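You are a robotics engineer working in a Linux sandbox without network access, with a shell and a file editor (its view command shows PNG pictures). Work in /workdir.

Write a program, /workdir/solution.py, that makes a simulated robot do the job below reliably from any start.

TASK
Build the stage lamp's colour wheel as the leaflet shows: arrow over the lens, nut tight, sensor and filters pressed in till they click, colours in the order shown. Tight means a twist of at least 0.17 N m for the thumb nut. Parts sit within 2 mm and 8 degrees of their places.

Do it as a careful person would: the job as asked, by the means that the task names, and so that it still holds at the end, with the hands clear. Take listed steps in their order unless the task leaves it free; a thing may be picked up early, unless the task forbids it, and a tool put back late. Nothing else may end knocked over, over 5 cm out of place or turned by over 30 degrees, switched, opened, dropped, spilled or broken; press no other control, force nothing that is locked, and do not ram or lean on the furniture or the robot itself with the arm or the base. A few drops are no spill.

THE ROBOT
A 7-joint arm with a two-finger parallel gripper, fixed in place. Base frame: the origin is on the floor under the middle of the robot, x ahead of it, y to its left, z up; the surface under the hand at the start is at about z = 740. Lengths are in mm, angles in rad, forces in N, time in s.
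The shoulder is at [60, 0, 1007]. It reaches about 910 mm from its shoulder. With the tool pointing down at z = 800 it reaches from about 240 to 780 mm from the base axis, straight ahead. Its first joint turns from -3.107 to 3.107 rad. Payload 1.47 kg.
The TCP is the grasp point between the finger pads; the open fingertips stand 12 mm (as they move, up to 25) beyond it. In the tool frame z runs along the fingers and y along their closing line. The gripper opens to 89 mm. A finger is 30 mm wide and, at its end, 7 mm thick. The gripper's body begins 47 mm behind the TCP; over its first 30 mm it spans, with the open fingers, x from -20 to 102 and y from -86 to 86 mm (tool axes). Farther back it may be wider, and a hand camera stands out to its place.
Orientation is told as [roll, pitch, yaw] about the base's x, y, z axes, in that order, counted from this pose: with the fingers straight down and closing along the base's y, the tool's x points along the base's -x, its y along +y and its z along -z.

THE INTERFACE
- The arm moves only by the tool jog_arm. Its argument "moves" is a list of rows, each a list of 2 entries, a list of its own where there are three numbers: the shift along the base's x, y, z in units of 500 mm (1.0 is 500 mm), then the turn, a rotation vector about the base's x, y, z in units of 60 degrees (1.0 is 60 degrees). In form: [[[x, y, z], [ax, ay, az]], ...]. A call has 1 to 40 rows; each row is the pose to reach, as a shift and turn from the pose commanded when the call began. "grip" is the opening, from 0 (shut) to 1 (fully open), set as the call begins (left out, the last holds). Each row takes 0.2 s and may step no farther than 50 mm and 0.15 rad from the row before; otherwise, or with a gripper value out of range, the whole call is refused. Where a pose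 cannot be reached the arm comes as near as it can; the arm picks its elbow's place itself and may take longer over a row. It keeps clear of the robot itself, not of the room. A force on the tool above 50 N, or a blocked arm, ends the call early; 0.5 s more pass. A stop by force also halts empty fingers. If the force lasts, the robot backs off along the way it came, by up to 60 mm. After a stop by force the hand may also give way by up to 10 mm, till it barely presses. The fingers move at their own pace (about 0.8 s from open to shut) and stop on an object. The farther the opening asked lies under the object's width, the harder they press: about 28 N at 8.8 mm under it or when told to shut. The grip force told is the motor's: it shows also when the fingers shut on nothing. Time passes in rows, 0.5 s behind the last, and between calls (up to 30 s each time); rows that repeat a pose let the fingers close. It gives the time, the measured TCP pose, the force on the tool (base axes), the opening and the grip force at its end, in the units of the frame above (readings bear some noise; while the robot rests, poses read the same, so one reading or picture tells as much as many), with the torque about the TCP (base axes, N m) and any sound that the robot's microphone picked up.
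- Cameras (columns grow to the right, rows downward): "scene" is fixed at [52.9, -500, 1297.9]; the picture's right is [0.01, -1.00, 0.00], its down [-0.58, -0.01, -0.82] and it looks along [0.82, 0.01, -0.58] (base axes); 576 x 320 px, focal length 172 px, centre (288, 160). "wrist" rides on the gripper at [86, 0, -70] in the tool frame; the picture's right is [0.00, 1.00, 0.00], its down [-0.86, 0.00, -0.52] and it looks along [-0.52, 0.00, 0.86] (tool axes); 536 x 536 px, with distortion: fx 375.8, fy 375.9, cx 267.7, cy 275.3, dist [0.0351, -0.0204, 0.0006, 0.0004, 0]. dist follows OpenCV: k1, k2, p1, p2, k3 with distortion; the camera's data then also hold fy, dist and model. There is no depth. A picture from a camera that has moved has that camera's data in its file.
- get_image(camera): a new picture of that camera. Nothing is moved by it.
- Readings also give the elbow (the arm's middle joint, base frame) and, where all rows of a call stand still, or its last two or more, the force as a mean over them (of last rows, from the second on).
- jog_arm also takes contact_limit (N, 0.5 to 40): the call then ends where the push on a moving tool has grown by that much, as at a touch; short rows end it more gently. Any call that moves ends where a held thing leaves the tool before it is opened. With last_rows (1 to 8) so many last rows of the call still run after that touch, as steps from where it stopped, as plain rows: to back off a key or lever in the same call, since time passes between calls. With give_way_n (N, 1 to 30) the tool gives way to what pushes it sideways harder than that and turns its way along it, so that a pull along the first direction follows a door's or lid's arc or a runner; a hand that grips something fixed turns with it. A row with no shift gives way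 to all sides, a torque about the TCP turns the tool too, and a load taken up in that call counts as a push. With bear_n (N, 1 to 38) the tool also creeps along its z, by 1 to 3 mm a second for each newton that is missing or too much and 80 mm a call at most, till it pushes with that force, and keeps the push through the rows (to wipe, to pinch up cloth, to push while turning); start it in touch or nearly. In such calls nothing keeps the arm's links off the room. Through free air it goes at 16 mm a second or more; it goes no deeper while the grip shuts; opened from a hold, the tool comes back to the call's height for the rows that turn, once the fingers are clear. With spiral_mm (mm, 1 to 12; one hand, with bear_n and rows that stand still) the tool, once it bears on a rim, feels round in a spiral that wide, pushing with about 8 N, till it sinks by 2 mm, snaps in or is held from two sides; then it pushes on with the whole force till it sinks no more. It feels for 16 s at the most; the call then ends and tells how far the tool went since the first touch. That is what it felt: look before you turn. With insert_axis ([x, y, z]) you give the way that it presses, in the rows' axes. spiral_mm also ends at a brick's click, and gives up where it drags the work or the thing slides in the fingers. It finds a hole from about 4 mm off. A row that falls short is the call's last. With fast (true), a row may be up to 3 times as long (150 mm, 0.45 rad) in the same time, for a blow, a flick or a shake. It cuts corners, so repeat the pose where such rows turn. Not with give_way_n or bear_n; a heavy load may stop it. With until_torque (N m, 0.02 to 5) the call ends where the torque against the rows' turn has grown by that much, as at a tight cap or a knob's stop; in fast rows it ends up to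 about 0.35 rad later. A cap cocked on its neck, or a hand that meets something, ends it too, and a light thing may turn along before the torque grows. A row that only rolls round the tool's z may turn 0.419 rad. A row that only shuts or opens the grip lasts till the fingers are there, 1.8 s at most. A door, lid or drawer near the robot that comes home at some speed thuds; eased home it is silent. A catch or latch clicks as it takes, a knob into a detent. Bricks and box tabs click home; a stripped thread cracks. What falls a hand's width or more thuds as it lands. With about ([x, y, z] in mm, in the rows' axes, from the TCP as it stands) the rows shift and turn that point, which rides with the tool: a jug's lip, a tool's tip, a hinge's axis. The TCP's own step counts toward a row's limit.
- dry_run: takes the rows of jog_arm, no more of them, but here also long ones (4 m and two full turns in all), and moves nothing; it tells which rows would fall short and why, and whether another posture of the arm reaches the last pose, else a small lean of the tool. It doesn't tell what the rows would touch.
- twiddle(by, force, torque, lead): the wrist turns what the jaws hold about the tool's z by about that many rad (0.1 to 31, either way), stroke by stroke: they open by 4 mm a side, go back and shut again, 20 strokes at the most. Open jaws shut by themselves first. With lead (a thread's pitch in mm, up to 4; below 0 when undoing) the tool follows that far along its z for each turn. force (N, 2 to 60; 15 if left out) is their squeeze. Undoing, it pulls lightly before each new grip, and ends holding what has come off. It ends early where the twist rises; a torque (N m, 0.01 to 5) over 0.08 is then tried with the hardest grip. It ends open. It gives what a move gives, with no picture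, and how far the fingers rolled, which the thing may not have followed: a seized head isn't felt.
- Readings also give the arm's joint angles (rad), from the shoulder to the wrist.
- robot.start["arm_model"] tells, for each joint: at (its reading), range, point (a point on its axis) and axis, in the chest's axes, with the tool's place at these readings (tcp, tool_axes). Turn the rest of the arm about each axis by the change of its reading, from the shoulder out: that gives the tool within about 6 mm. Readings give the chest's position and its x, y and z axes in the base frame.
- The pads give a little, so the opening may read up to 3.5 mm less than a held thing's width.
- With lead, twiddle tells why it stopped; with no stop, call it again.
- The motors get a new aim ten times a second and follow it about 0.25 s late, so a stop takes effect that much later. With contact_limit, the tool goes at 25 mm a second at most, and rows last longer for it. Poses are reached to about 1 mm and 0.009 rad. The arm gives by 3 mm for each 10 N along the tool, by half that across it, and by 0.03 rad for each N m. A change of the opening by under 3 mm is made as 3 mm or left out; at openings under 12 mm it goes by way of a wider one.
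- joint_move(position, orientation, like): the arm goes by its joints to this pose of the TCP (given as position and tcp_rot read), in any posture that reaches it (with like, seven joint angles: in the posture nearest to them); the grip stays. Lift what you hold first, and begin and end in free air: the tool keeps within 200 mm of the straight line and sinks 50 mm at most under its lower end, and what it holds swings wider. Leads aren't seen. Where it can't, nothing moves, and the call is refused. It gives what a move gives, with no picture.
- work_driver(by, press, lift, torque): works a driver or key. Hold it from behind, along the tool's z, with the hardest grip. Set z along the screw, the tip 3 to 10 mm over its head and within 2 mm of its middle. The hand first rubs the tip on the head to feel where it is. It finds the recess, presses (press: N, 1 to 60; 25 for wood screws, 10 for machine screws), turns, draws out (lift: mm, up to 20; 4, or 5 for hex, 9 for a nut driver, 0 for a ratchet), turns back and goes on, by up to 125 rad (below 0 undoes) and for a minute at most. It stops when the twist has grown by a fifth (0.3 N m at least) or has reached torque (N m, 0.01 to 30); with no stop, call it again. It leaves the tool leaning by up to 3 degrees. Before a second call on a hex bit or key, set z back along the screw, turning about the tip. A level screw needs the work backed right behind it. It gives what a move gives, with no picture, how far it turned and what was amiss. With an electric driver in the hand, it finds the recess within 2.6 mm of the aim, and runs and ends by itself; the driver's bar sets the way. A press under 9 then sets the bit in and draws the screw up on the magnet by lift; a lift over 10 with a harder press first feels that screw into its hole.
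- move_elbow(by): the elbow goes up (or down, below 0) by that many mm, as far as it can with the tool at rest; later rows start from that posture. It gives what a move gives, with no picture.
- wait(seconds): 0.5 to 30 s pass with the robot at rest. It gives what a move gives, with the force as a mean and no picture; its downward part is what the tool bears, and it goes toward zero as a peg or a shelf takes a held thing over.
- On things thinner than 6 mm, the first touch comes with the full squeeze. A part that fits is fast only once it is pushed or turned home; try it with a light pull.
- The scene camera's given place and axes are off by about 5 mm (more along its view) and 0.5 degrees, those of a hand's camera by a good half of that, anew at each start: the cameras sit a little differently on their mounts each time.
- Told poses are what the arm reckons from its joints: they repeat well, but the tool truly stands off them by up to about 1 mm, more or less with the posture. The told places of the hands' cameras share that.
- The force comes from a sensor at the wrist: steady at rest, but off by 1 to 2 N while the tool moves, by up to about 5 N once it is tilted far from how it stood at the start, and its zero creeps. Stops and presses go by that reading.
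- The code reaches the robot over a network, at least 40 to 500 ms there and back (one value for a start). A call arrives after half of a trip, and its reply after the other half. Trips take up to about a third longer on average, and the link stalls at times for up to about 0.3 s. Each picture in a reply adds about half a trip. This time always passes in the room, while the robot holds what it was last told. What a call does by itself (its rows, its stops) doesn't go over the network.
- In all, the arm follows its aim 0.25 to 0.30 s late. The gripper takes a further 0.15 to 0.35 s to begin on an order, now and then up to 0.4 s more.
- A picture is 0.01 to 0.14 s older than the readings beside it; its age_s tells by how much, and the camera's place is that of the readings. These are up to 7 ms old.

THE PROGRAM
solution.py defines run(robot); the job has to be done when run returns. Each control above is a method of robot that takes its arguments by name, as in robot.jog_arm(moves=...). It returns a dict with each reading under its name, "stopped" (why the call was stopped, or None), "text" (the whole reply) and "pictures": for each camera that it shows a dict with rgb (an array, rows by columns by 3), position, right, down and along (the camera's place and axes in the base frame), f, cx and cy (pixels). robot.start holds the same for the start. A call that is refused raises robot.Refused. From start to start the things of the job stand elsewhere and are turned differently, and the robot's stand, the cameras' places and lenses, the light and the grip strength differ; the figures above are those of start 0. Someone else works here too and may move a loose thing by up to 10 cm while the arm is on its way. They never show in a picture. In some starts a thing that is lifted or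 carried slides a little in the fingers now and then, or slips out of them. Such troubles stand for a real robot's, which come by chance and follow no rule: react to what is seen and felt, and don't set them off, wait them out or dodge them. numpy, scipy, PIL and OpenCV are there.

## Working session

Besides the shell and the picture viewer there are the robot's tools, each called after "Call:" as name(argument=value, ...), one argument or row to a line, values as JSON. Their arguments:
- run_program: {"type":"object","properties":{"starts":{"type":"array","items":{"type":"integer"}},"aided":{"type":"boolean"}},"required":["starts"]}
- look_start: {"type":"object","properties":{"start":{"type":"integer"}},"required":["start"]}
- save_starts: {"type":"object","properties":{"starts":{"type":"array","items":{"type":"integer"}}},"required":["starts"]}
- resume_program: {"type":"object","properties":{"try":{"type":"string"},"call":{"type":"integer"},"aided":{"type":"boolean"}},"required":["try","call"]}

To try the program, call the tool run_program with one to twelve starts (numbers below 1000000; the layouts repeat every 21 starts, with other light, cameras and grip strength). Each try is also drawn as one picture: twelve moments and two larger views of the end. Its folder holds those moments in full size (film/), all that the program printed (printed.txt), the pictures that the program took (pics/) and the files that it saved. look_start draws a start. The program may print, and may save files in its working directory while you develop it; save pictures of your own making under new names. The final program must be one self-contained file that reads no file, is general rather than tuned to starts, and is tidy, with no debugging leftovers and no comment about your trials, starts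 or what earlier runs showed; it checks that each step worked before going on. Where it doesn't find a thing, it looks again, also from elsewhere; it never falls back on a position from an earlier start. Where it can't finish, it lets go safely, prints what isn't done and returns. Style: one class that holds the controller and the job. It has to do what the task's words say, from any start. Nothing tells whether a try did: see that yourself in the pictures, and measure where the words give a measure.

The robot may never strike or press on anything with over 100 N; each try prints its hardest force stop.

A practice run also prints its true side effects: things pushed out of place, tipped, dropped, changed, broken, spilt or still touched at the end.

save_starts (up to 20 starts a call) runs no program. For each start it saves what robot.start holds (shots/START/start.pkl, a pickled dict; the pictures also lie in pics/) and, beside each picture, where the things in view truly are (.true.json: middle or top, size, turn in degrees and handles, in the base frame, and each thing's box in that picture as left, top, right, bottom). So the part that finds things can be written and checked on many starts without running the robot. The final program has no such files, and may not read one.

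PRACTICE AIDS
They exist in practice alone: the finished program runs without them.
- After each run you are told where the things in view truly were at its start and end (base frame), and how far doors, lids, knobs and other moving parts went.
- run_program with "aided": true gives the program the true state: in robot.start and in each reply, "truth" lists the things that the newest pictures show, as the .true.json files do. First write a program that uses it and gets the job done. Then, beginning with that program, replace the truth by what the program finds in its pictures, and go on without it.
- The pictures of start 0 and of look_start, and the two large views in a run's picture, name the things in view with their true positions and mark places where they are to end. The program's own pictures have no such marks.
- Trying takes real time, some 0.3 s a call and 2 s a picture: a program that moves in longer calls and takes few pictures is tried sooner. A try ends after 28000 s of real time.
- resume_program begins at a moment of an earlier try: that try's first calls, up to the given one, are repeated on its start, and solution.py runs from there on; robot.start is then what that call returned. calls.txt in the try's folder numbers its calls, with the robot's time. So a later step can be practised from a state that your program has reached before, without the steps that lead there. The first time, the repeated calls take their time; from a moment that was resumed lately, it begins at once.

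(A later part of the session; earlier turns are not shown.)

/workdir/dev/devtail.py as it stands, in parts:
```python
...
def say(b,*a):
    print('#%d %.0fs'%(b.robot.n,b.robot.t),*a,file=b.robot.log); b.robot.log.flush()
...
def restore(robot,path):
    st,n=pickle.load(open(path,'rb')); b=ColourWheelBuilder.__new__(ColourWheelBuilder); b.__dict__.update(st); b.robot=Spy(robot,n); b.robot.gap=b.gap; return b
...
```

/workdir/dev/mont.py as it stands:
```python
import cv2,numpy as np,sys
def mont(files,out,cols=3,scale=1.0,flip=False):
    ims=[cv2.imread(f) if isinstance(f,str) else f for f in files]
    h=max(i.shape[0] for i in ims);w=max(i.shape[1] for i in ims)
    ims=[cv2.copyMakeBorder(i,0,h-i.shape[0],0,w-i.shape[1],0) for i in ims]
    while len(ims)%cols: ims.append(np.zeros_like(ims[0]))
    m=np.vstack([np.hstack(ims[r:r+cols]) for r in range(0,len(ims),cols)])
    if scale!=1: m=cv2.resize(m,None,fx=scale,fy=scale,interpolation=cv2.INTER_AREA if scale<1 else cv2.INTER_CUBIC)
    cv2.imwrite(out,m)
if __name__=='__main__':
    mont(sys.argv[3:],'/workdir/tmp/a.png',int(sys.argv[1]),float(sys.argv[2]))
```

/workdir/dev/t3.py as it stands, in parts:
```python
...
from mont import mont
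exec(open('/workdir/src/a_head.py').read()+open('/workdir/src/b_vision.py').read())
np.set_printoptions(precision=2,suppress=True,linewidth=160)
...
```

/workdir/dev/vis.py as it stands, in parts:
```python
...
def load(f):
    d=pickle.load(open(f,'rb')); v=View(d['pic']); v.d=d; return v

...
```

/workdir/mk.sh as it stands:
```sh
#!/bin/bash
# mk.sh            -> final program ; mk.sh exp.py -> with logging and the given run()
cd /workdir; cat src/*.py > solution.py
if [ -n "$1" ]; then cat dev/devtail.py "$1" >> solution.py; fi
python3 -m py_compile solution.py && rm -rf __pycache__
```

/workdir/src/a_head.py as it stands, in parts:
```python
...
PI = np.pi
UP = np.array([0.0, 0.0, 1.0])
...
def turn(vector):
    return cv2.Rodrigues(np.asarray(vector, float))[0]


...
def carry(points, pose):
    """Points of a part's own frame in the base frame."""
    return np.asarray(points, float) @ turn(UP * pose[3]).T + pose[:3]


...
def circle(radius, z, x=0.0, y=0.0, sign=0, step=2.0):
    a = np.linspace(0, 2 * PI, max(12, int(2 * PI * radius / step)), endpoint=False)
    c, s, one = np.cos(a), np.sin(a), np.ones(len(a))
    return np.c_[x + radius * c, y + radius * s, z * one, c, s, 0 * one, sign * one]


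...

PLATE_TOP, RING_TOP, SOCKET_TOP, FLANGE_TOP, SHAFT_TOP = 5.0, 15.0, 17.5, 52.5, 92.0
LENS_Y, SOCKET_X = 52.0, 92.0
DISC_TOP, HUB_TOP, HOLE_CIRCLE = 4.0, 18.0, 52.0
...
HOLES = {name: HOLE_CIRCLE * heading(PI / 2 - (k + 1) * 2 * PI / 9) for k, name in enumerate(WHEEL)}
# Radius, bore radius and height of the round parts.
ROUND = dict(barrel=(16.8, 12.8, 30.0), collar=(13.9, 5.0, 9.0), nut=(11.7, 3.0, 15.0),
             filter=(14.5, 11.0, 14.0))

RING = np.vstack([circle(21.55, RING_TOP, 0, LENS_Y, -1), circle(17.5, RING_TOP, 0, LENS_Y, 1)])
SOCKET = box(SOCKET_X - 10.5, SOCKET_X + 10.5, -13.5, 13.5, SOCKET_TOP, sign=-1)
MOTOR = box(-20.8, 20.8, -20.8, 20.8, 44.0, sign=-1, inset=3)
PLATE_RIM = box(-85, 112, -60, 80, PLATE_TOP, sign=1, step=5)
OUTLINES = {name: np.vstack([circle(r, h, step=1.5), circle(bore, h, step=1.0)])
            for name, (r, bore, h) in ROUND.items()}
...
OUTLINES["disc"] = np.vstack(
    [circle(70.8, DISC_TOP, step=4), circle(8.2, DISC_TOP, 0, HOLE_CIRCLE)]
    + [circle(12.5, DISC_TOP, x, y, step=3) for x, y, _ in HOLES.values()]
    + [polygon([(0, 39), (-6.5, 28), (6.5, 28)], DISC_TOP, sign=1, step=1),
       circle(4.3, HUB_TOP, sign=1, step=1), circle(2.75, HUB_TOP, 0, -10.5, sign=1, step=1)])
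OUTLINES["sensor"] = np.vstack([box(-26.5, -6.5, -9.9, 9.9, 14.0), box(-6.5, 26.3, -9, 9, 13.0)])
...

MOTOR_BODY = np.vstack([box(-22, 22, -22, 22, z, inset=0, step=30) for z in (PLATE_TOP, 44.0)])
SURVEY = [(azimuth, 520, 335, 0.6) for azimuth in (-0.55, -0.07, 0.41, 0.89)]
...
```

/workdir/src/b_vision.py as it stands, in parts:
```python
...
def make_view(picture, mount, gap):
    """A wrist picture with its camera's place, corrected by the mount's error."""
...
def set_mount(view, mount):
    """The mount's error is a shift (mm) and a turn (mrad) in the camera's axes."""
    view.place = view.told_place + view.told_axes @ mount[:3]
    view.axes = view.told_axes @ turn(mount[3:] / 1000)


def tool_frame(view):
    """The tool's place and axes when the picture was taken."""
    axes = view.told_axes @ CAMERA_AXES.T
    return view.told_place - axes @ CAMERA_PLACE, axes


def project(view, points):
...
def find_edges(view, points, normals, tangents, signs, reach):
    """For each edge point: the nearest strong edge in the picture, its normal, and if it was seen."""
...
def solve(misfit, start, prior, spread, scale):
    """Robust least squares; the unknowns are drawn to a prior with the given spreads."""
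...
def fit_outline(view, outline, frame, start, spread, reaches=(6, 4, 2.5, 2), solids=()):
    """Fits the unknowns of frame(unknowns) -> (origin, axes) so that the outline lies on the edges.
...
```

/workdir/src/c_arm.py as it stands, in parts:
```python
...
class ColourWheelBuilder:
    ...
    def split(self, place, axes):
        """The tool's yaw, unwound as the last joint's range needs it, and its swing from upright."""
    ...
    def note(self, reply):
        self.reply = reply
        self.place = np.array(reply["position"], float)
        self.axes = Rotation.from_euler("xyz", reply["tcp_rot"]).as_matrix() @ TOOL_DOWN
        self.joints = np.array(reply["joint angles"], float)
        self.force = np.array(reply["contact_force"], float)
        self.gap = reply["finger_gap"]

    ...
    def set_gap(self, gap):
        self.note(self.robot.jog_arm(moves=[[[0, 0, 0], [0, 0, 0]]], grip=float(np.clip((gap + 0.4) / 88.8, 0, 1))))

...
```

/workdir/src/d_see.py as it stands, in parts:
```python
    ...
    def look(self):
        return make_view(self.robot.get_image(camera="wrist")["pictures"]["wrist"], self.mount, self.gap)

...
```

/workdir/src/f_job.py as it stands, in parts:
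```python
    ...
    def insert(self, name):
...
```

View /workdir/tmp/a.png

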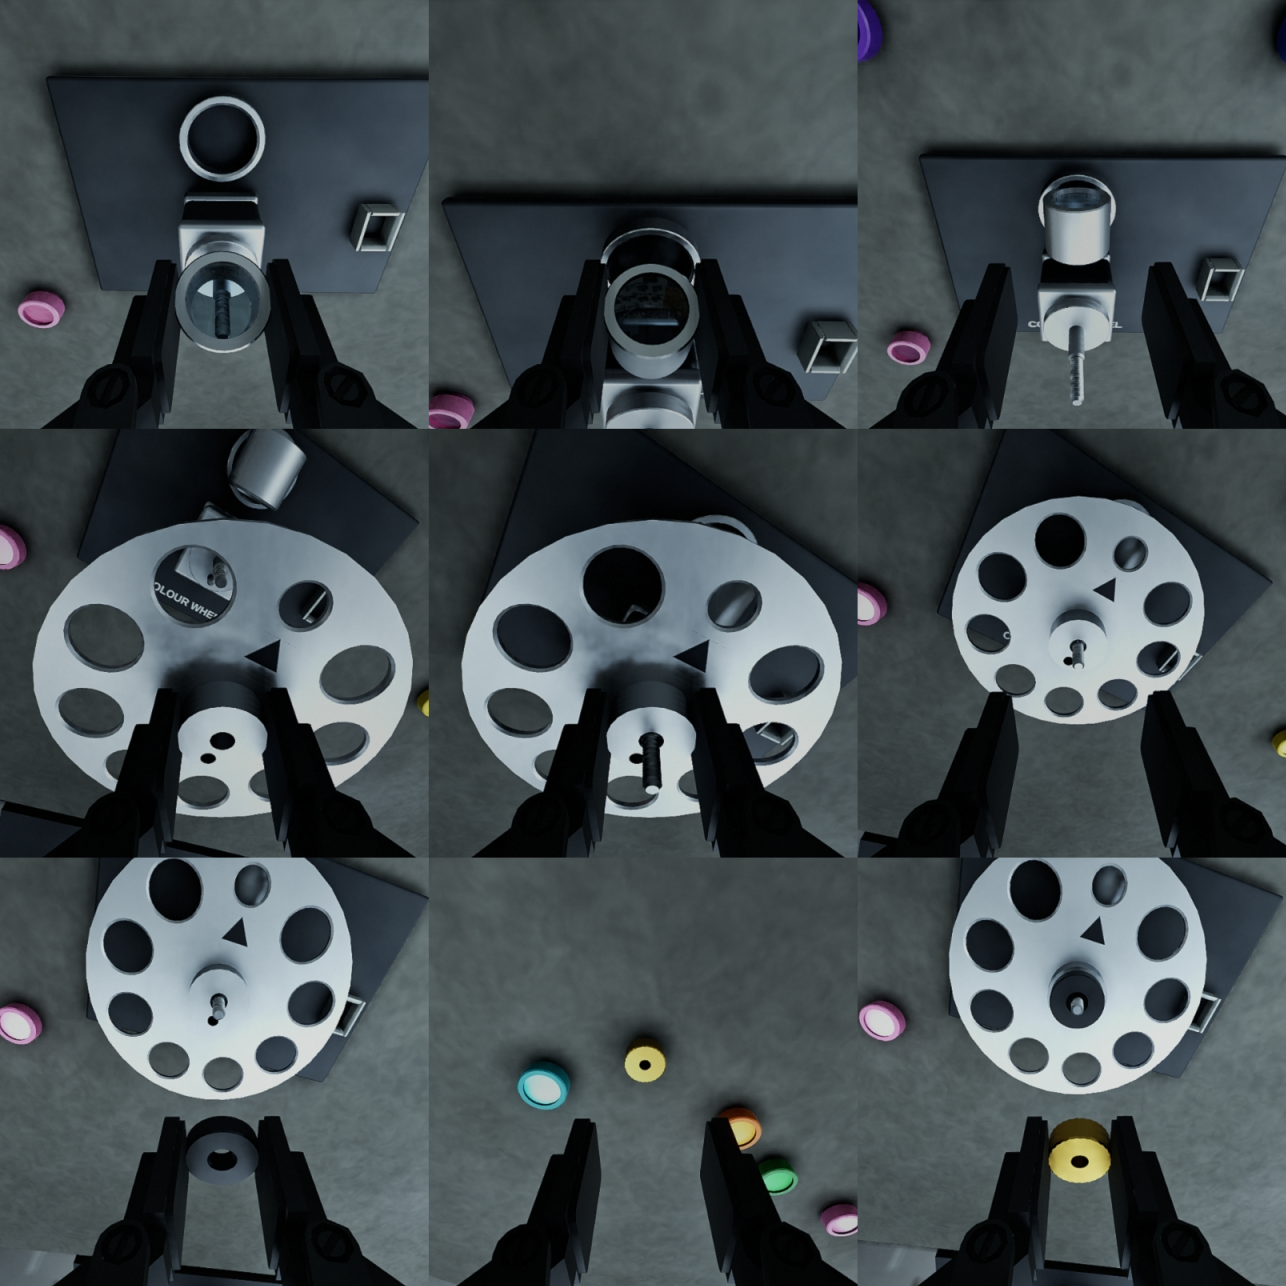

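```bash
cd /workdir && cat > dev/lib.py <<'E'
import sys,pickle,glob,os,re
os.environ['OMP_NUM_THREADS']='1'
sys.path.insert(0,'/workdir/dev')
exec(''.join(open(f).read() for f in sorted(glob.glob('/workdir/src/*.py'))))
from mont import mont
np.set_printoptions(precision=2,suppress=True,linewidth=200)
def state(path): return pickle.load(open(path,'rb'))[0]
def vw(run,n,mount):
    d=pickle.load(open(f'/workdir/runs/{run}/v{n:03d}.pkl','rb')); v=make_view(d['pic'],mount,d['gap']); v.truth=d['truth']; return v
def crop(view,pts,half=None,size=500,gamma=0.7):
    px=project(view,pts); c=(px.min(0)+px.max(0))/2; half=half or np.ptp(px,axis=0).max()/2+12; k=size/(2*half)
    M=np.array([[k,0,-(c[0]-half)*k],[0,k,-(c[1]-half)*k]])
    im=cv2.warpAffine((255*(view.rgb[...,::-1]/255)**gamma).astype(np.uint8),M,(size,size),flags=cv2.INTER_CUBIC)
    for p in px@M[:,:2].T+M[:,2]: cv2.circle(im,(int(round(p[0]*8)),int(round(p[1]*8))),8,(0,0,255),-1,cv2.LINE_AA,3)
    return im
def show(ims,cols=3,scale=1): mont(ims,'/workdir/tmp/a.png',cols,scale)
E
cat > dev/t5.py <<'E'
exec(open('/workdir/dev/lib.py').read())
st=state('runs/009_start2/state_prep.pkl'); m=st['mount']; R='010_start2'; ims=[]
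for n,sh,pose in ((23,'barrel',[408.9,79.3,739.6,0]),(41,'disc',[681.3,339.6,739.6,4.71]),(58,'disc',[574.8,97.8,794.8,4.61]),(60,'collar',[564.76,-277.09,739.6,0]),(78,'nut',[521.66,459.72,739.6,0]),(78,'filter',[467.4,494.6,739.6,0])):
    v=vw(R,n,m); p,s,u=fit_outline(v,OUTLINES[sh],level_frame,pose,[5,5,1e-3,0.1 if sh=='disc' else 1e-3]); print(sh,p,s)
    ims.append(crop(v,carry(OUTLINES[sh][:,:3],p),size=520))
show(ims)
E
python3 dev/t5.py
```

```text
barrel [408.9   79.29 739.6    0.  ] 0.94
disc [681.32 339.57 739.6    4.71] 0.5579710144927537
disc [575.16  98.18 794.8    4.62] 0.4433497536945813
collar [ 564.79 -277.08  739.6     0.  ] 0.6966292134831461
nut [521.68 459.73 739.6    0.  ] 0.6119402985074627
filter [469.61 494.96 739.6    0.  ] 0.6356589147286822
```

View /workdir/tmp/a.png

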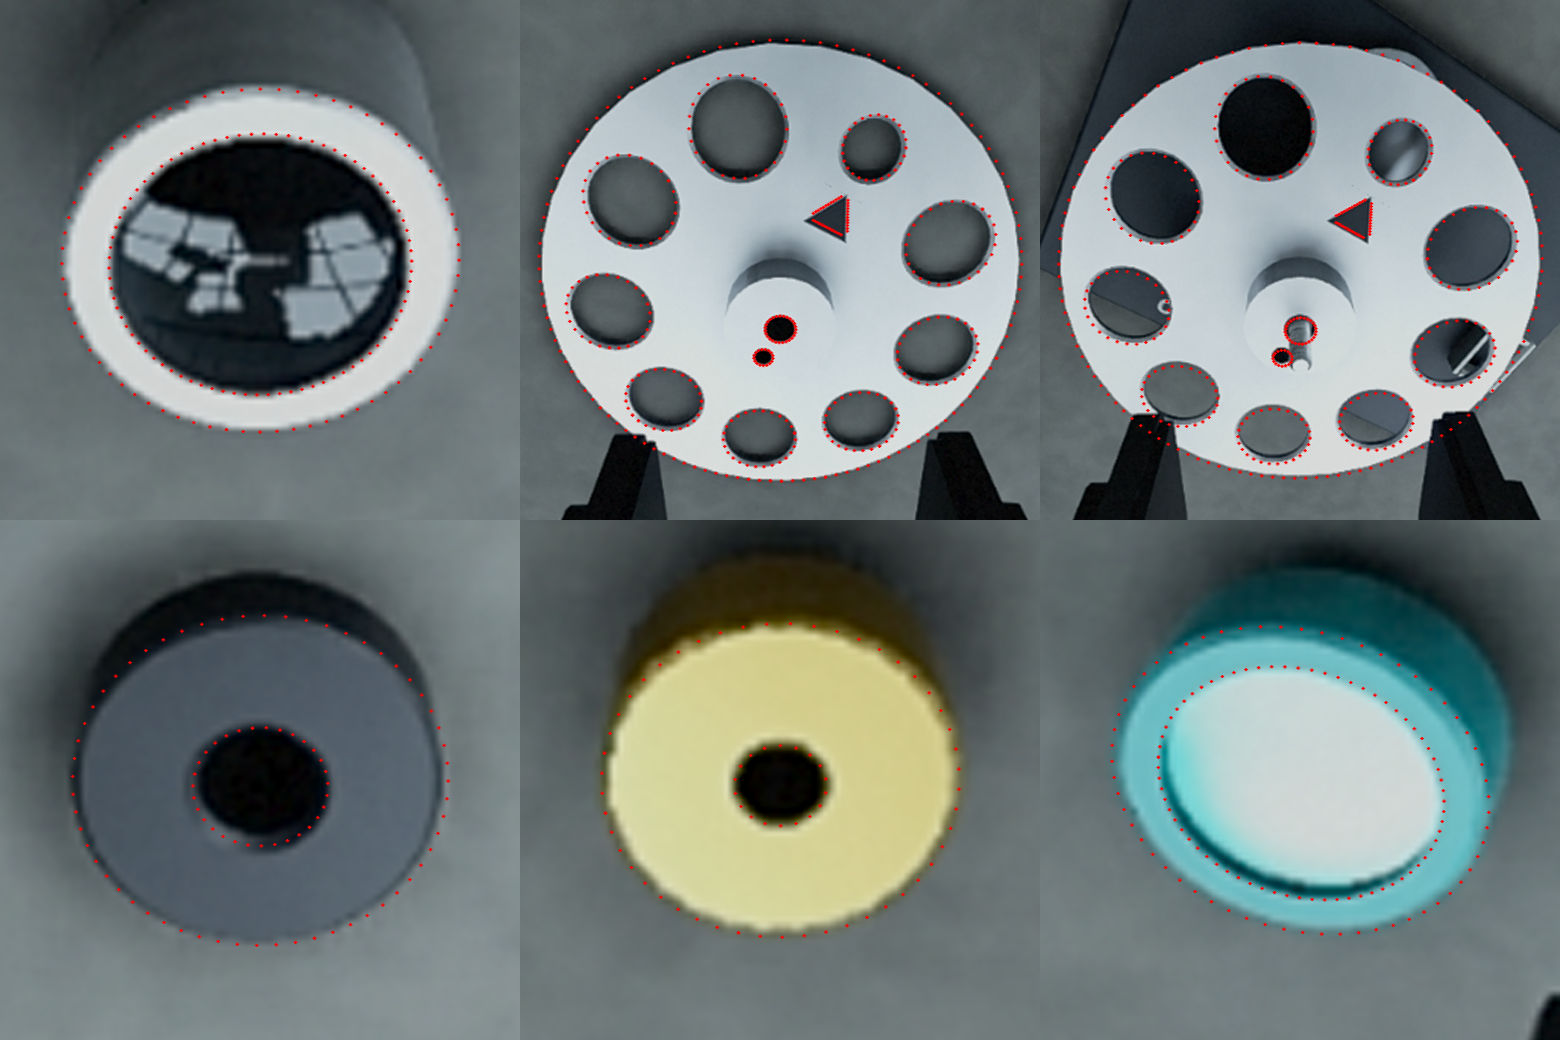

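```bash
cd /workdir && cat > dev/t6.py <<'E'
exec(open('/workdir/dev/lib.py').read())
st=state('runs/009_start2/state_prep.pkl'); m=st['mount']; R='010_start2'; ims=[]
def fitpar(v,make,x0,spread,reaches=(4,2.5,2,2)):
    x=np.array(x0,float)
    for reach in reaches:
        O=make(x); e,ac,seen,vis=find_edges(v,O[:,:3],O[:,3:6],np.cross(UP,O[:,3:6]),O[:,6],reach)
        f=lambda x:((project(v,make(x)[seen,:3])-e[seen])*ac[seen]).sum(1)
        x=solve(f,x,np.array(x0,float),np.array(spread),reach/4)
    return x,(np.abs(f(x))<0.7).sum()/vis.sum()
def circ(r,z,x,y,n,sign=0):
    a=np.linspace(0,2*PI,n,endpoint=False); c,s=np.cos(a),np.sin(a); o=np.ones(n); return np.c_[x+r*c,y+r*s,z*o,c,s,0*o,sign*o]
def disc(x):
    cx,cy,z,yaw,R,top,hc,hr,sr,sc,br,pr,pc=x
    O=np.vstack([circ(R,top,0,0,120,-1),circ(sr,top,0,sc,30,1)]+[circ(hr,top,*(h[:2]*hc/52),30,1) for h in HOLES.values()]+[circ(br,18,0,0,40,1),circ(pr,18,0,-pc,30,1)])
    A=turn(UP*yaw); O[:,:3]=O[:,:3]@A.T+[cx,cy,z]; O[:,3:6]=O[:,3:6]@A.T; return O
for n,pose in ((41,[681.3,339.6,739.6,4.71]),(58,[574.8,97.8,794.8,4.61]),(67,[574.8,97.8,794.8,4.61]),(49,None)):
    v=vw(R,n,m)
    if pose is None:
        p,a=tool_frame(v); o=p+a@[0,0,31.2]; pose=[*o,4.61]
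    x,s=fitpar(v,disc,pose+[70.3,4,52,12.5,8.2,52,4.3,2.75,10.5],[5,5,1e-3,.1]+[2]*9); print(n,x,s)
    ims.append(crop(v,disc(x)[:,:3],size=760))
show(ims[1::2],2)
mounts=pickle.load(open('tmp/mounts.pkl','rb')); print(type(mounts))
for n,sh,pose in ((23,'barrel',[408.9,79.3,739.6,0]),(60,'collar',[564.76,-277.09,739.6,0]),(78,'nut',[521.66,459.72,739.6,0]),(78,'filter',[469.6,494.96,739.6,0])):
    v=vw(R,n,m); r,b,h=ROUND[sh]
    x,s=fitpar(v,lambda x:np.vstack([circ(x[2],pose[2]+h,x[0],x[1],60),circ(x[3],pose[2]+h,x[0],x[1],40)]),pose[:2]+[r,b],[5,5,2,2]); print(sh,x,s)
for n,sh,z in ((67,'collar',26.72),(85,'nut',32.02)):
    v=vw(R,n,m); v.clear[:]=1; r,b,h=ROUND[sh]; p,a=tool_frame(v); o=p+a@[0.5,0,z]
    x,s=fitpar(v,lambda x:np.vstack([circ(x[2],o[2]+h,x[0],x[1],60),circ(x[3],o[2]+h,x[0],x[1],40)]),[*o[:2],r,b],[5,5,2,2]); print('held',sh,(np.r_[x[:2],o[2]]-p)@a,x[2:],s)
E
python3 dev/t6.py
```

```text
41 [681.38 339.73 739.6    4.71  69.79   4.43  51.21  12.98   8.65  51.23   4.32   2.72  10.39] 0.9465478841870824
58 [575.89  98.67 794.8    4.61  69.76   4.46  51.15  12.96   8.66  51.17   4.4    2.7   10.46] 0.8704545454545455
67 [575.54  97.94 794.8    4.61  69.89   4.2   50.57  12.37   7.76  51.17   4.42   2.71  10.41] 0.7908045977011494
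49 [543.28  84.6  876.19   4.61  68.83   4.41  50.52  12.89   8.16  51.11   4.32   2.74  10.2 ] 0.9335347432024169
<class 'dict'>
barrel [408.86  79.27  16.45  12.62] 0.88
collar [ 564.56 -277.06   13.54    5.17] 0.74
nut [521.84 459.82  11.23   3.14] 1.0
filter [469.49 494.89  13.74  10.78] 0.84
held collar [ 1.37 -0.16 26.72] [13.04  5.38] 0.94
held nut [ 1.41 -0.1  32.02] [11.08  3.15] 1.0
```

View /workdir/tmp/a.png

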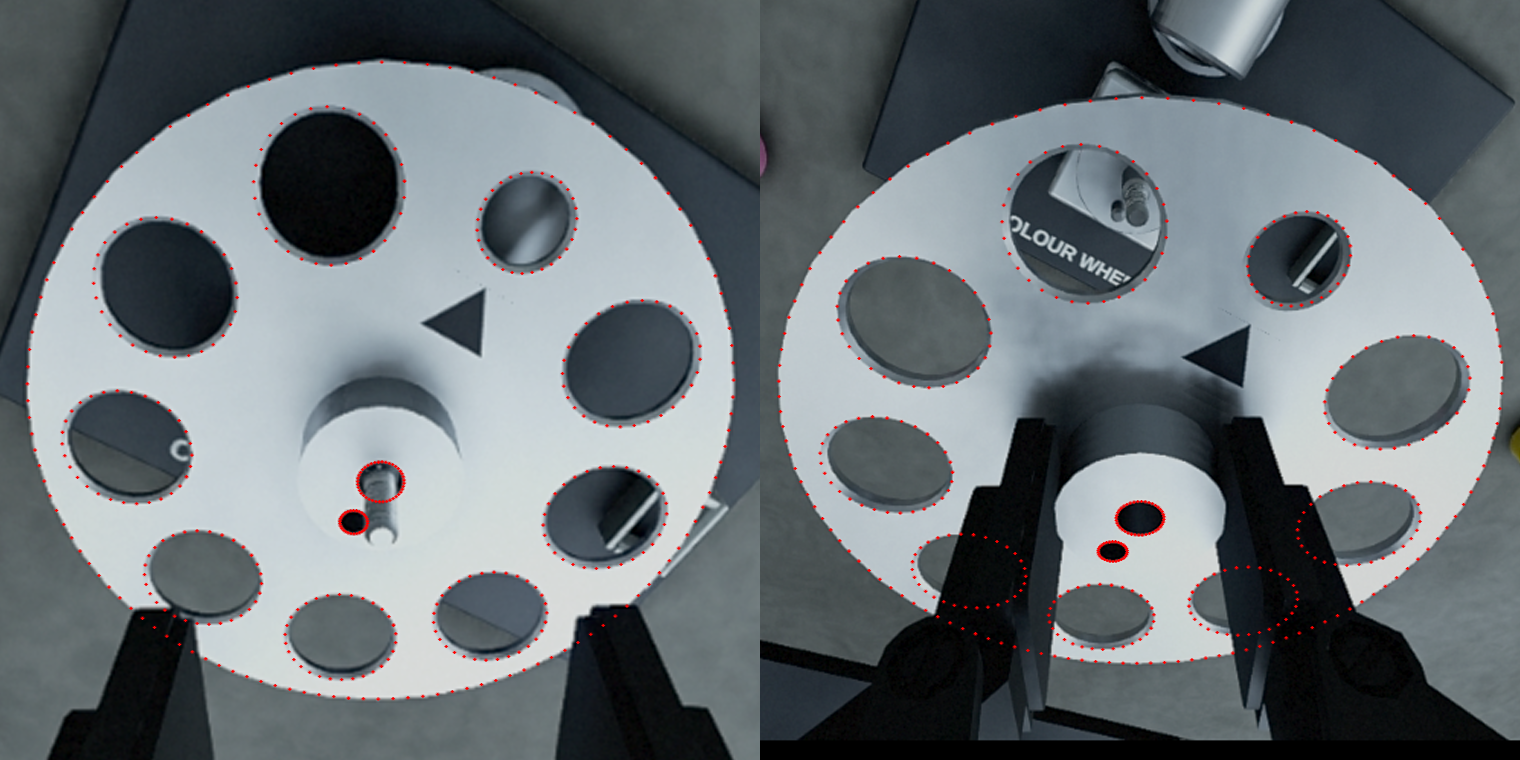

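```bash
cd /workdir && cat > dev/t7.py <<'E'
exec(open('/workdir/dev/lib.py').read())
from scipy.optimize import least_squares
st=state('runs/009_start2/state_prep.pkl'); m=st['mount']; R='010_start2'
V={n:vw('009_start2',n,m) for n in (15,17,19,21)}; V.update({n:vw(R,n,m) for n in (23,39,41,49,58,60,67,78,85)})
print([(t['name'],t['size']) for t in V[15].truth+V[60].truth+V[78].truth+V[41].truth if 'filter' not in t['name'] or 'teal' in t['name']])
def circ(r,z,x,y,n,sign=0):
    a=np.linspace(0,2*PI,n,endpoint=False); c,s=np.cos(a),np.sin(a); o=np.ones(n); return np.c_[x+r*c,y+r*s,z*o,c,s,0*o,sign*o]
def rect(x0,x1,y0,y1,z,n,sign,ins=.12):
    t=np.linspace(ins,1-ins,n); o=np.ones(n)
    return np.vstack([np.c_[x1*o,y0+(y1-y0)*t,z*o,o,0*o,0*o,sign*o],np.c_[x0*o,y0+(y1-y0)*t,z*o,-o,0*o,0*o,sign*o],np.c_[x0+(x1-x0)*t,y1*o,z*o,0*o,o,0*o,sign*o],np.c_[x0+(x1-x0)*t,y0*o,z*o,0*o,-o,0*o,sign*o]])
def put(O,x,y,z,yaw):
    O=O.copy(); A=turn(UP*yaw); O[:,:3]=O[:,:3]@A.T+[x,y,z]; O[:,3:6]=O[:,3:6]@A.T; return O
P=dict(m0=m[0],m1=m[1],m2=m[2]-3,m3=m[3],m4=m[4],m5=m[5],px=574.7,py=97.9,pa=4.61,ro=21.55,ri=17.5,rz=17.5,ly=52,sx=92,sw=10.5,sl=13.5,sz=20,mw=20.8,mz=46.5,
 R=70.8,top=4.4,hc=52,hr=13.1,sr=8.7,br=4.3,pr=2.75,pc=10.5,d41x=681.3,d41y=339.6,d41a=4.71,d49x=543.3,d49y=84.6,d49a=4.61,d58x=575.8,d58y=98.6,d58a=4.61,
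 cx=564.6,cy=-277,cr=13.8,cb=5.2,c2x=0.5,c2y=0,nx=521.8,ny=459.8,nr=11.5,nb=3.1,n2x=.4,n2y=0,bx=408.9,by=79.3,bR=16.8,bb=12.8,fr=14,fb=11,fx=469.5,fy=494.9)
K=list(P); T=739.6
def model(x):
    p=SimpleNamespace(**dict(zip(K,x))); M={}
    pl=np.vstack([circ(p.ro,p.rz,0,p.ly,60,-1),circ(p.ri,p.rz,0,p.ly,50,1),rect(p.sx-p.sw,p.sx+p.sw,-p.sl,p.sl,p.sz,12,-1),rect(-p.mw,p.mw,-p.mw,p.mw,p.mz,16,-1)])
    for n in (15,17,19,21): M[n]=put(pl,p.px,p.py,T,p.pa)
    d=np.vstack([circ(p.R,p.top,0,0,120,-1),circ(p.sr,p.top,0,p.hc,20,1)]+[circ(p.hr,p.top,*(h[:2]*p.hc/52),20,1) for h in HOLES.values()]+[circ(p.br,18,0,0,40,1),circ(p.pr,18,0,-p.pc,30,1)])
    M[41]=put(d,p.d41x,p.d41y,T,p.d41a); M[58]=put(d,p.d58x,p.d58y,T+55.2,p.d58a)
    a,b=tool_frame(V[49]); M[49]=put(d,p.d49x,p.d49y,a[2]-31.2,p.d49a)
    c=np.vstack([circ(p.cr,9,0,0,60),circ(p.cb,9,0,0,40)]); M[60]=put(c,p.cx,p.cy,T,0); a,b=tool_frame(V[67]); M[67]=put(c,*(a+b@[p.c2x,p.c2y,26.72]),0)
    c=np.vstack([circ(p.nr,15,0,0,60),circ(p.nb,15,0,0,40)]); M[78]=np.vstack([put(c,p.nx,p.ny,T,0),circ(p.fr,T+14,p.fx,p.fy,50),circ(p.fb,T+14,p.fx,p.fy,50)]); a,b=tool_frame(V[85]); M[85]=put(c,*(a+b@[p.n2x,p.n2y,32.02]),0)
    M[23]=put(np.vstack([circ(p.bR,30,0,0,60),circ(p.bb,30,0,0,40)]),p.bx,p.by,T,0)
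    for v in V.values(): set_mount(v,x[:6])
    return M
for n in (67,85): V[n].clear[:]=1
x=x0=np.array(list(P.values()),float)
for reach in (5,3,2,2):
    M=model(x); E={n:find_edges(V[n],O[:,:3],O[:,3:6],np.cross(UP,O[:,3:6]),O[:,6],reach) for n,O in M.items()}
    def f(x):
        M=model(x); return np.concatenate([((project(V[n],M[n][:,:3])-E[n][0])*E[n][1]).sum(1)[E[n][2]] for n in M]+[(x-x0)*0.05])
    x=least_squares(f,x,loss='cauchy',f_scale=reach/5,max_nfev=12).x
print({k:round(float(v),2) for k,v in zip(K,x)})
M=model(x); print({n:round(float((np.abs(((project(V[n],M[n][:,:3])-E[n][0])*E[n][1]).sum(1))<0.7)[E[n][2]].mean()),2) for n in M})
show([crop(V[n],M[n][:,:3],size=520) for n in (15,17,19,21,67,85)])
E
python3 dev/t7.py
```

```text
[('motor plate', [197.0, 140.0, 92.0]), ('lens barrel', [34.0, 34.0, 30.0]), ('wheel disc', [142.0, 142.0, 18.0]), ('clamp collar', [28.0, 28.0, 9.0]), ('wheel sensor', [14.0, 20.0, 54.0]), ('thumb nut', [24.0, 24.0, 15.0]), ('teal filter', [29.0, 29.0, 14.0]), ('leaflet', [420.0, 193.0, 265.0]), ('motor plate', [197.0, 140.0, 92.0]), ('lens barrel', [34.0, 34.0, 30.0]), ('wheel disc', [142.0, 142.0, 18.0]), ('clamp collar', [28.0, 28.0, 9.0]), ('wheel sensor', [14.0, 20.0, 54.0]), ('thumb nut', [24.0, 24.0, 15.0]), ('teal filter', [29.0, 29.0, 14.0]), ('motor plate', [197.0, 140.0, 92.0]), ('lens barrel', [34.0, 34.0, 30.0]), ('wheel disc', [142.0, 142.0, 18.0]), ('wheel sensor', [14.0, 20.0, 54.0]), ('thumb nut', [24.0, 24.0, 15.0]), ('teal filter', [29.0, 29.0, 14.0]), ('motor plate', [197.0, 140.0, 92.0]), ('lens barrel', [34.0, 34.0, 30.0]), ('wheel disc', [142.0, 142.0, 18.0]), ('wheel sensor', [14.0, 20.0, 54.0]), ('thumb nut', [24.0, 24.0, 15.0]), ('teal filter', [29.0, 29.0, 14.0]), ('leaflet', [420.0, 193.0, 265.0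])]
{'m0': -2.36, 'm1': -0.57, 'm2': 8.43, 'm3': 0.31, 'm4': -3.1, 'm5': 10.32, 'px': 575.04, 'py': 97.95, 'pa': 4.6, 'ro': 21.5, 'ri': 17.38, 'rz': 17.57, 'ly': 51.79, 'sx': 92.03, 'sw': 10.44, 'sl': 13.42, 'sz': 20.37, 'mw': 20.78, 'mz': 46.32, 'R': 70.98, 'top': 4.04, 'hc': 52.1, 'hr': 13.25, 'sr': 8.87, 'br': 4.45, 'pr': 2.8, 'pc': 10.54, 'd41x': 680.1, 'd41y': 339.11, 'd41a': 4.71, 'd49x': 540.93, 'd49y': 83.53, 'd49a': 4.61, 'd58x': 574.49, 'd58y': 98.09, 'd58a': 4.61, 'cx': 563.46, 'cy': -276.1, 'cr': 13.5, 'cb': 5.52, 'c2x': -1.12, 'c2y': -0.17, 'nx': 520.79, 'ny': 459.01, 'nr': 11.41, 'nb': 3.23, 'n2x': -1.09, 'n2y': -0.1, 'bx': 407.43, 'by': 79.06, 'bR': 16.7, 'bb': 12.84, 'fr': 14.33, 'fb': 10.36, 'fx': 468.46, 'fy': 494.96}
{15: 0.89, 17: 0.97, 19: 0.92, 21: 0.89, 41: 0.97, 58: 0.95, 49: 0.98, 60: 0.69, 67: 0.98, 78: 0.92, 85: 1.0, 23: 0.87}
```

View /workdir/tmp/a.png

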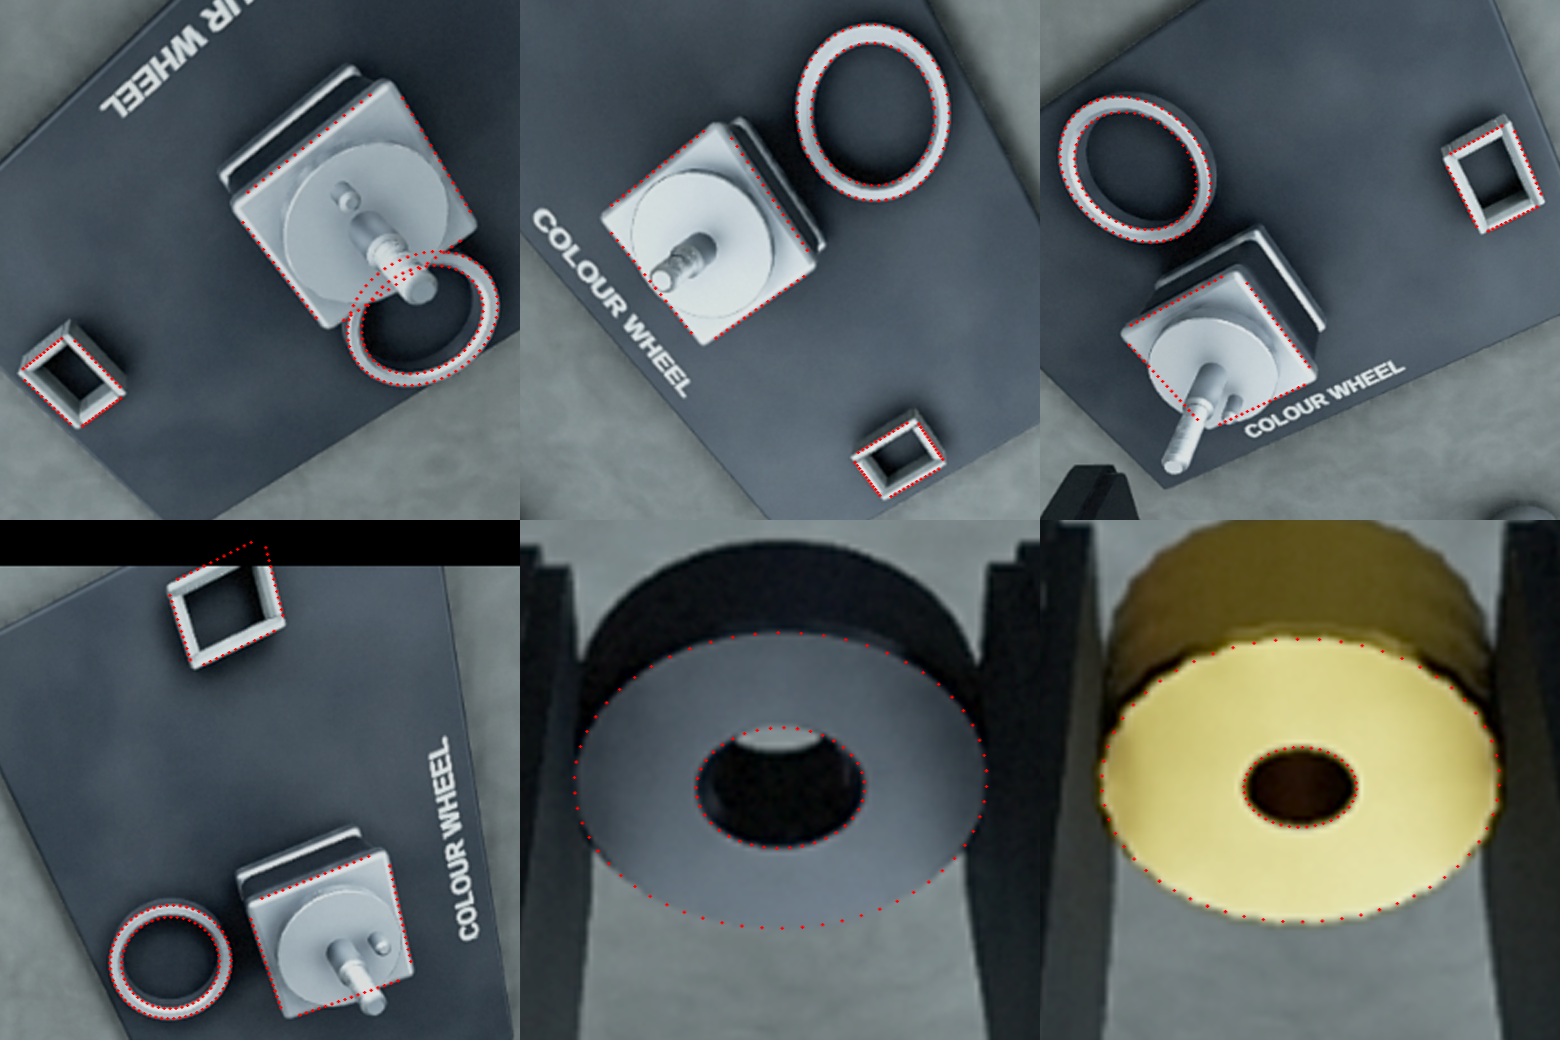

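```bash
cd /workdir && python3 - <<'E'
p='src/a_head.py'; s=open(p).read()
s=s.replace("= 5.0, 15.0, 17.5, 52.5, 92.0","= 8.0, 17.7, 20.4, 55.2, 92.0")
s=s.replace('''ROUND = dict(barrel=(16.8, 12.8, 30.0), collar=(13.9, 5.0, 9.0), nut=(11.7, 3.0, 15.0),
             filter=(14.5, 11.0, 14.0))''','''ROUND = dict(barrel=(17.0, 12.85, 30.0), collar=(14.0, 5.5, 9.0), nut=(11.9, 3.2, 15.0),
             filter=(14.5, 10.9, 14.0))''')
s=s.replace("circle(r, h, step=1.5)","circle(r - 0.45, h, step=1.5)")
s=s.replace("20.8, 44.0, sign","20.8, 46.4, sign").replace("(PLATE_TOP, 44.0)","(PLATE_TOP, 46.4)")
s=s.replace("circle(21.55, RING_TOP","circle(21.5, RING_TOP").replace("circle(17.5, RING_TOP","circle(17.4, RING_TOP")
s=s.replace("[circle(70.8, DISC_TOP, step=4), circle(8.2, DISC_TOP, 0, HOLE_CIRCLE)]","[circle(70.9, DISC_TOP, step=4), circle(8.85, DISC_TOP, 0, HOLE_CIRCLE)]").replace("circle(12.5, DISC_TOP","circle(13.2, DISC_TOP")
s=s.replace("[(0, 39), (-6.5, 28), (6.5, 28)]","[(0, 40), (-7, 28), (7, 28)]").replace("circle(4.3, HUB_TOP","circle(4.4, HUB_TOP")
open(p,'w').write(s)
E
cat > dev/e3.py <<'E'
def run(robot):
    b=restore(robot,'/workdir/runs/010_start2/state_nut.pkl')
    for k in range(4):
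        r=b.robot.twiddle(by=20,force=15,torque=0.22,lead=1.0); b.note(r); say(b,r['text'][:900].split('truth')[0].replace('\n',' | '))
        b.look(); say(b,{n:(b.robot.T[n]['centre'],b.robot.T[n]['yaw']) for n in ('nut','plate','disc')})
E
./mk.sh dev/e3.py
```

```text
(no output)
```

Call:
resume_program(
  try="010_start2",
  call=89,
  aided=true,
)

```text
start 2: the program ran to its end; ended at 300 s after 8 calls; force stops 0; side effects: none; picture: runs/011_start2/film.png
truly, at the start (base frame, mm): motor plate middle [583.0, 84.0, 786.0], turned -96.0 degrees; lens barrel middle [407.0, 80.0, 755.0], turned 65.0 degrees; wheel disc middle [680.0, 340.0, 749.0], turned -90.0 degrees; clamp collar middle [564.0, -275.0, 744.0], turned -106.0 degrees; wheel sensor middle [679.0, -94.0, 747.0], turned 92.0 degrees; thumb nut middle [521.0, 460.0, 747.0], turned 98.0 degrees; red filter middle [690.0, -219.0, 747.0], turned 84.0 degrees; orange filter middle [520.0, 379.0, 747.0], turned -58.0 degrees; yellow filter middle [526.0, -148.0, 747.0], turned -27.0 degrees; green filter middle [507.0, 322.0, 747.0], turned -10.0 degrees; teal filter middle [467.0, 495.0, 747.0], turned -96.0 degrees; blue filter middle [700.0, -17.0, 747.0], turned 162.0 degrees; purple filter middle [722.0, 186.0, 747.0], turned -158.0 degrees; pink filter middle [510.0, 238.0, 747.0], turned -6.0 degrees
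truly, at the end (base frame, mm): motor plate middle [583.0, 84.0, 786.0], turned -96.0 degrees; lens barrel middle [626.0, 93.0, 770.0], turned 89.0 degrees; wheel disc middle [574.0, 99.0, 804.0], turned -96.0 degrees; clamp collar middle [575.0, 99.0, 817.0], turned -65.0 degrees; thumb nut middle [574.0, 99.0, 829.0], turned 56.0 degrees; orange filter middle [520.0, 379.0, 747.0], turned -58.0 degrees; yellow filter middle [526.0, -148.0, 747.0], turned -27.0 degrees; green filter middle [507.0, 322.0, 747.0], turned -10.0 degrees; teal filter middle [467.0, 495.0, 747.0], turned -96.0 degrees; blue filter middle [700.0, -17.0, 747.0], turned 162.0 degrees; purple filter middle [722.0, 186.0, 747.0], turned -158.0 degrees; pink filter middle [510.0, 238.0, 747.0], turned -6.0 degrees; leaflet middle [863.0, 72.0, 873.0], turned -90.0 degrees
```

```bash
cd /workdir && cat runs/011_start2/log.txt | cut -c1-900
```

```text
#90 193s twidd {'by': 20, 'force': 15, 'torque': 0.22, 'lead': 1.0} p[575.2, 98.3, 856.8] r[-0.003, -0.005, 0.527] F[0.0, 0.0, 0.1] gap 36.0/0.1 q[ 0.5  0.3 -0.3  2.   0.1  0.8  2.7]  {'fingers rolled': 18.5, 'strokes': 7} 
#90 193s clock: 192.8 | position: [575.2, 98.3, 856.8] | tcp_rot: [-0.003, -0.005, 0.527] | contact_force: [0.0, 0.0, 0.1] | mean force: [-0.01, 0.1, 0.15] | moment: [0.0, 0.01, 0.01] | finger_gap: 36.0 | grasp_force: 0.1 | joint angles: [0.464, 0.319, -0.293, 1.983, 0.12, 0.85, 2.721] | elbow: [192.0, 48.9, 1268.9] | chest position: [-0.0, -0.1, 1007.0] | chest axes: [[1.0, 0.0, 0.0], [0.0, 1.0, 0.0], [0.0, 0.0, 1.0]] | fingers rolled: 18.5 | strokes: 7
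#91 image
#91 193s {'nut': ([574.0, 99.0, 832.0], 87.0), 'plate': ([583.0, 84.0, 786.0], -96.0), 'disc': ([574.0, 99.0, 804.0], -96.0)}
#92 253s twidd {'by': 20, 'force': 15, 'torque': 0.22, 'lead': 1.0} p[574.2, 98.4, 855.4] r[-0.016, -0.002, 0.527] F[-0.3, -0.4, 0.1] gap 36.0/0.0 q[ 0.5  0.3 -0.3  2.   0.1  0.8  2.7]  {'fingers rolled': 15.708, 'strokes': 6} 
#92 253s clock: 253.4 | position: [574.2, 98.4, 855.4] | tcp_rot: [-0.016, -0.002, 0.527] | contact_force: [-0.3, -0.4, 0.1] | mean force: [-0.42, -0.35, -0.04] | moment: [0.06, -0.05, 0.02] | finger_gap: 36.0 | grasp_force: 0.0 | joint angles: [0.469, 0.318, -0.295, 1.991, 0.103, 0.841, 2.735] | elbow: [191.2, 49.0, 1270.0] | chest position: [-0.0, -0.1, 1007.0] | chest axes: [[1.0, 0.0, 0.0], [0.0, 1.0, 0.0], [0.0, 0.0, 1.0]] | fingers rolled: 15.708 | strokes: 6
#93 image
#93 253s {'nut': ([574.0, 99.0, 830.0], -94.0), 'plate': ([583.0, 84.0, 786.0], -96.0), 'disc': ([575.0, 99.0, 804.0], -96.0)}
#94 288s twidd {'by': 20, 'force': 15, 'torque': 0.22, 'lead': 1.0} p[574.7, 98.6, 855.5] r[0.007, -0.002, -2.263] F[-0.2, -0.5, 0.0] gap 36.4/0.0 q[ 0.   0.3  0.2  2.  -0.1  0.8 -0.6] the twist at the wrist rose to the torque asked for {'fingers rolled': 3.805, 'strokes': 4} 
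#94 288s clock: 287.8 | position: [574.7, 98.6, 855.5] | tcp_rot: [0.007, -0.002, -2.263] | contact_force: [-0.2, -0.5, 0.0] | mean force: [-0.27, -0.32, 0.05] | moment: [0.07, -0.03, 0.02] | finger_gap: 36.4 | grasp_force: 0.0 | joint angles: [0.028, 0.312, 0.176, 1.984, -0.082, 0.848, -0.628] | elbow: [199.1, 12.9, 1270.1] | chest position: [-0.0, -0.1, 1007.0] | chest axes: [[1.0, 0.0, 0.0], [0.0, 1.0, 0.0], [0.0, 0.0, 1.0]] | fingers rolled: 3.805 | strokes: 4 | stopped: the twist at the wrist rose to the torque asked for
#95 image
#95 288s {'nut': ([574.0, 99.0, 829.0], 66.0), 'plate': ([583.0, 84.0, 786.0], -96.0), 'disc': ([574.0, 99.0, 804.0], -96.0)}
#96 300s twidd {'by': 20, 'force': 15, 'torque': 0.22, 'lead': 1.0} p[575.0, 98.8, 855.6] r[0.007, -0.002, -2.431] F[-0.5, -0.4, -0.1] gap 35.6/0.1 q[ 0.   0.3  0.2  2.  -0.1  0.8 -0.5] the twist at the wrist rose to the torque asked for {'fingers rolled': 0.017, 'strokes': 2} 
#96 300s clock: 300.3 | position: [575.0, 98.8, 855.6] | tcp_rot: [0.007, -0.002, -2.431] | contact_force: [-0.5, -0.4, -0.1] | mean force: [-0.38, -0.37, 0.06] | moment: [0.06, -0.07, 0.01] | finger_gap: 35.6 | grasp_force: 0.1 | joint angles: [0.049, 0.312, 0.154, 1.981, -0.072, 0.85, -0.468] | elbow: [198.9, 15.1, 1270.0] | chest position: [-0.0, -0.1, 1007.0] | chest axes: [[1.0, 0.0, 0.0], [0.0, 1.0, 0.0], [0.0, 0.0, 1.0]] | fingers rolled: 0.017 | strokes: 2 | stopped: the twist at the wrist rose to the torque asked for
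#97 image
#97 300s {'nut': ([574.0, 99.0, 829.0], 56.0), 'plate': ([583.0, 84.0, 786.0], -96.0), 'disc': ([574.0, 99.0, 804.0], -96.0)}
```

```bash
cd /workdir && cat > dev/e3.py <<'E'
def run(robot):
    b=restore(robot,'/workdir/runs/010_start2/state_nut.pkl'); b.robot.n=97; b.note(robot.start); b.aim=(b.place,b.axes)
    def tr(): b.look(); say(b,{n:(b.robot.T[n]['centre'],b.robot.T[n]['yaw']) for n in ('nut','plate','disc')})
    b.set_gap(10); say(b,b.reply['moment'])
    for k in range(8):
        b.note(b.robot.jog_arm(moves=[[[0,0,0],[0,0,-0.0175*3/PI]]])); say(b,b.reply['moment'])
    tr()
    b.set_gap(34); b.aim=(b.place,b.axes); say(b,b.reply['moment'])
    for t in (0.3,0.45,0.7,1.0):
        r=b.robot.twiddle(by=3,force=15,torque=t,lead=1.0); b.note(r); tr()
E
./mk.sh dev/e3.py
```

```text
(no output)
```

Call:
resume_program(
  try="011_start2",
  call=97,
  aided=true,
)

```text
start 2: the program ran to its end; ended at 390 s after 19 calls; force stops 0; side effects: none; picture: runs/012_start2/film.png
truly, at the start (base frame, mm): motor plate middle [583.0, 84.0, 786.0], turned -96.0 degrees; lens barrel middle [407.0, 80.0, 755.0], turned 65.0 degrees; wheel disc middle [680.0, 340.0, 749.0], turned -90.0 degrees; clamp collar middle [564.0, -275.0, 744.0], turned -106.0 degrees; wheel sensor middle [679.0, -94.0, 747.0], turned 92.0 degrees; thumb nut middle [521.0, 460.0, 747.0], turned 98.0 degrees; red filter middle [690.0, -219.0, 747.0], turned 84.0 degrees; orange filter middle [520.0, 379.0, 747.0], turned -58.0 degrees; yellow filter middle [526.0, -148.0, 747.0], turned -27.0 degrees; green filter middle [507.0, 322.0, 747.0], turned -10.0 degrees; teal filter middle [467.0, 495.0, 747.0], turned -96.0 degrees; blue filter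 middle [700.0, -17.0, 747.0], turned 162.0 degrees; purple filter middle [722.0, 186.0, 747.0], turned -158.0 degrees; pink filter middle [510.0, 238.0, 747.0], turned -6.0 degrees
truly, at the end (base frame, mm): motor plate middle [583.0, 84.0, 786.0], turned -96.0 degrees; lens barrel middle [626.0, 93.0, 770.0], turned 89.0 degrees; wheel disc middle [574.0, 99.0, 804.0], turned -96.0 degrees; clamp collar middle [575.0, 99.0, 817.0], turned -65.0 degrees; thumb nut middle [574.0, 99.0, 829.0], turned 51.0 degrees; orange filter middle [520.0, 379.0, 747.0], turned -58.0 degrees; green filter middle [507.0, 322.0, 747.0], turned -10.0 degrees; teal filter middle [467.0, 495.0, 747.0], turned -96.0 degrees; blue filter middle [700.0, -17.0, 747.0], turned 162.0 degrees; purple filter middle [722.0, 186.0, 747.0], turned -158.0 degrees; pink filter middle [510.0, 238.0, 747.0], turned -6.0 degrees; leaflet middle [863.0, 72.0, 873.0], turned -90.0 degrees
```

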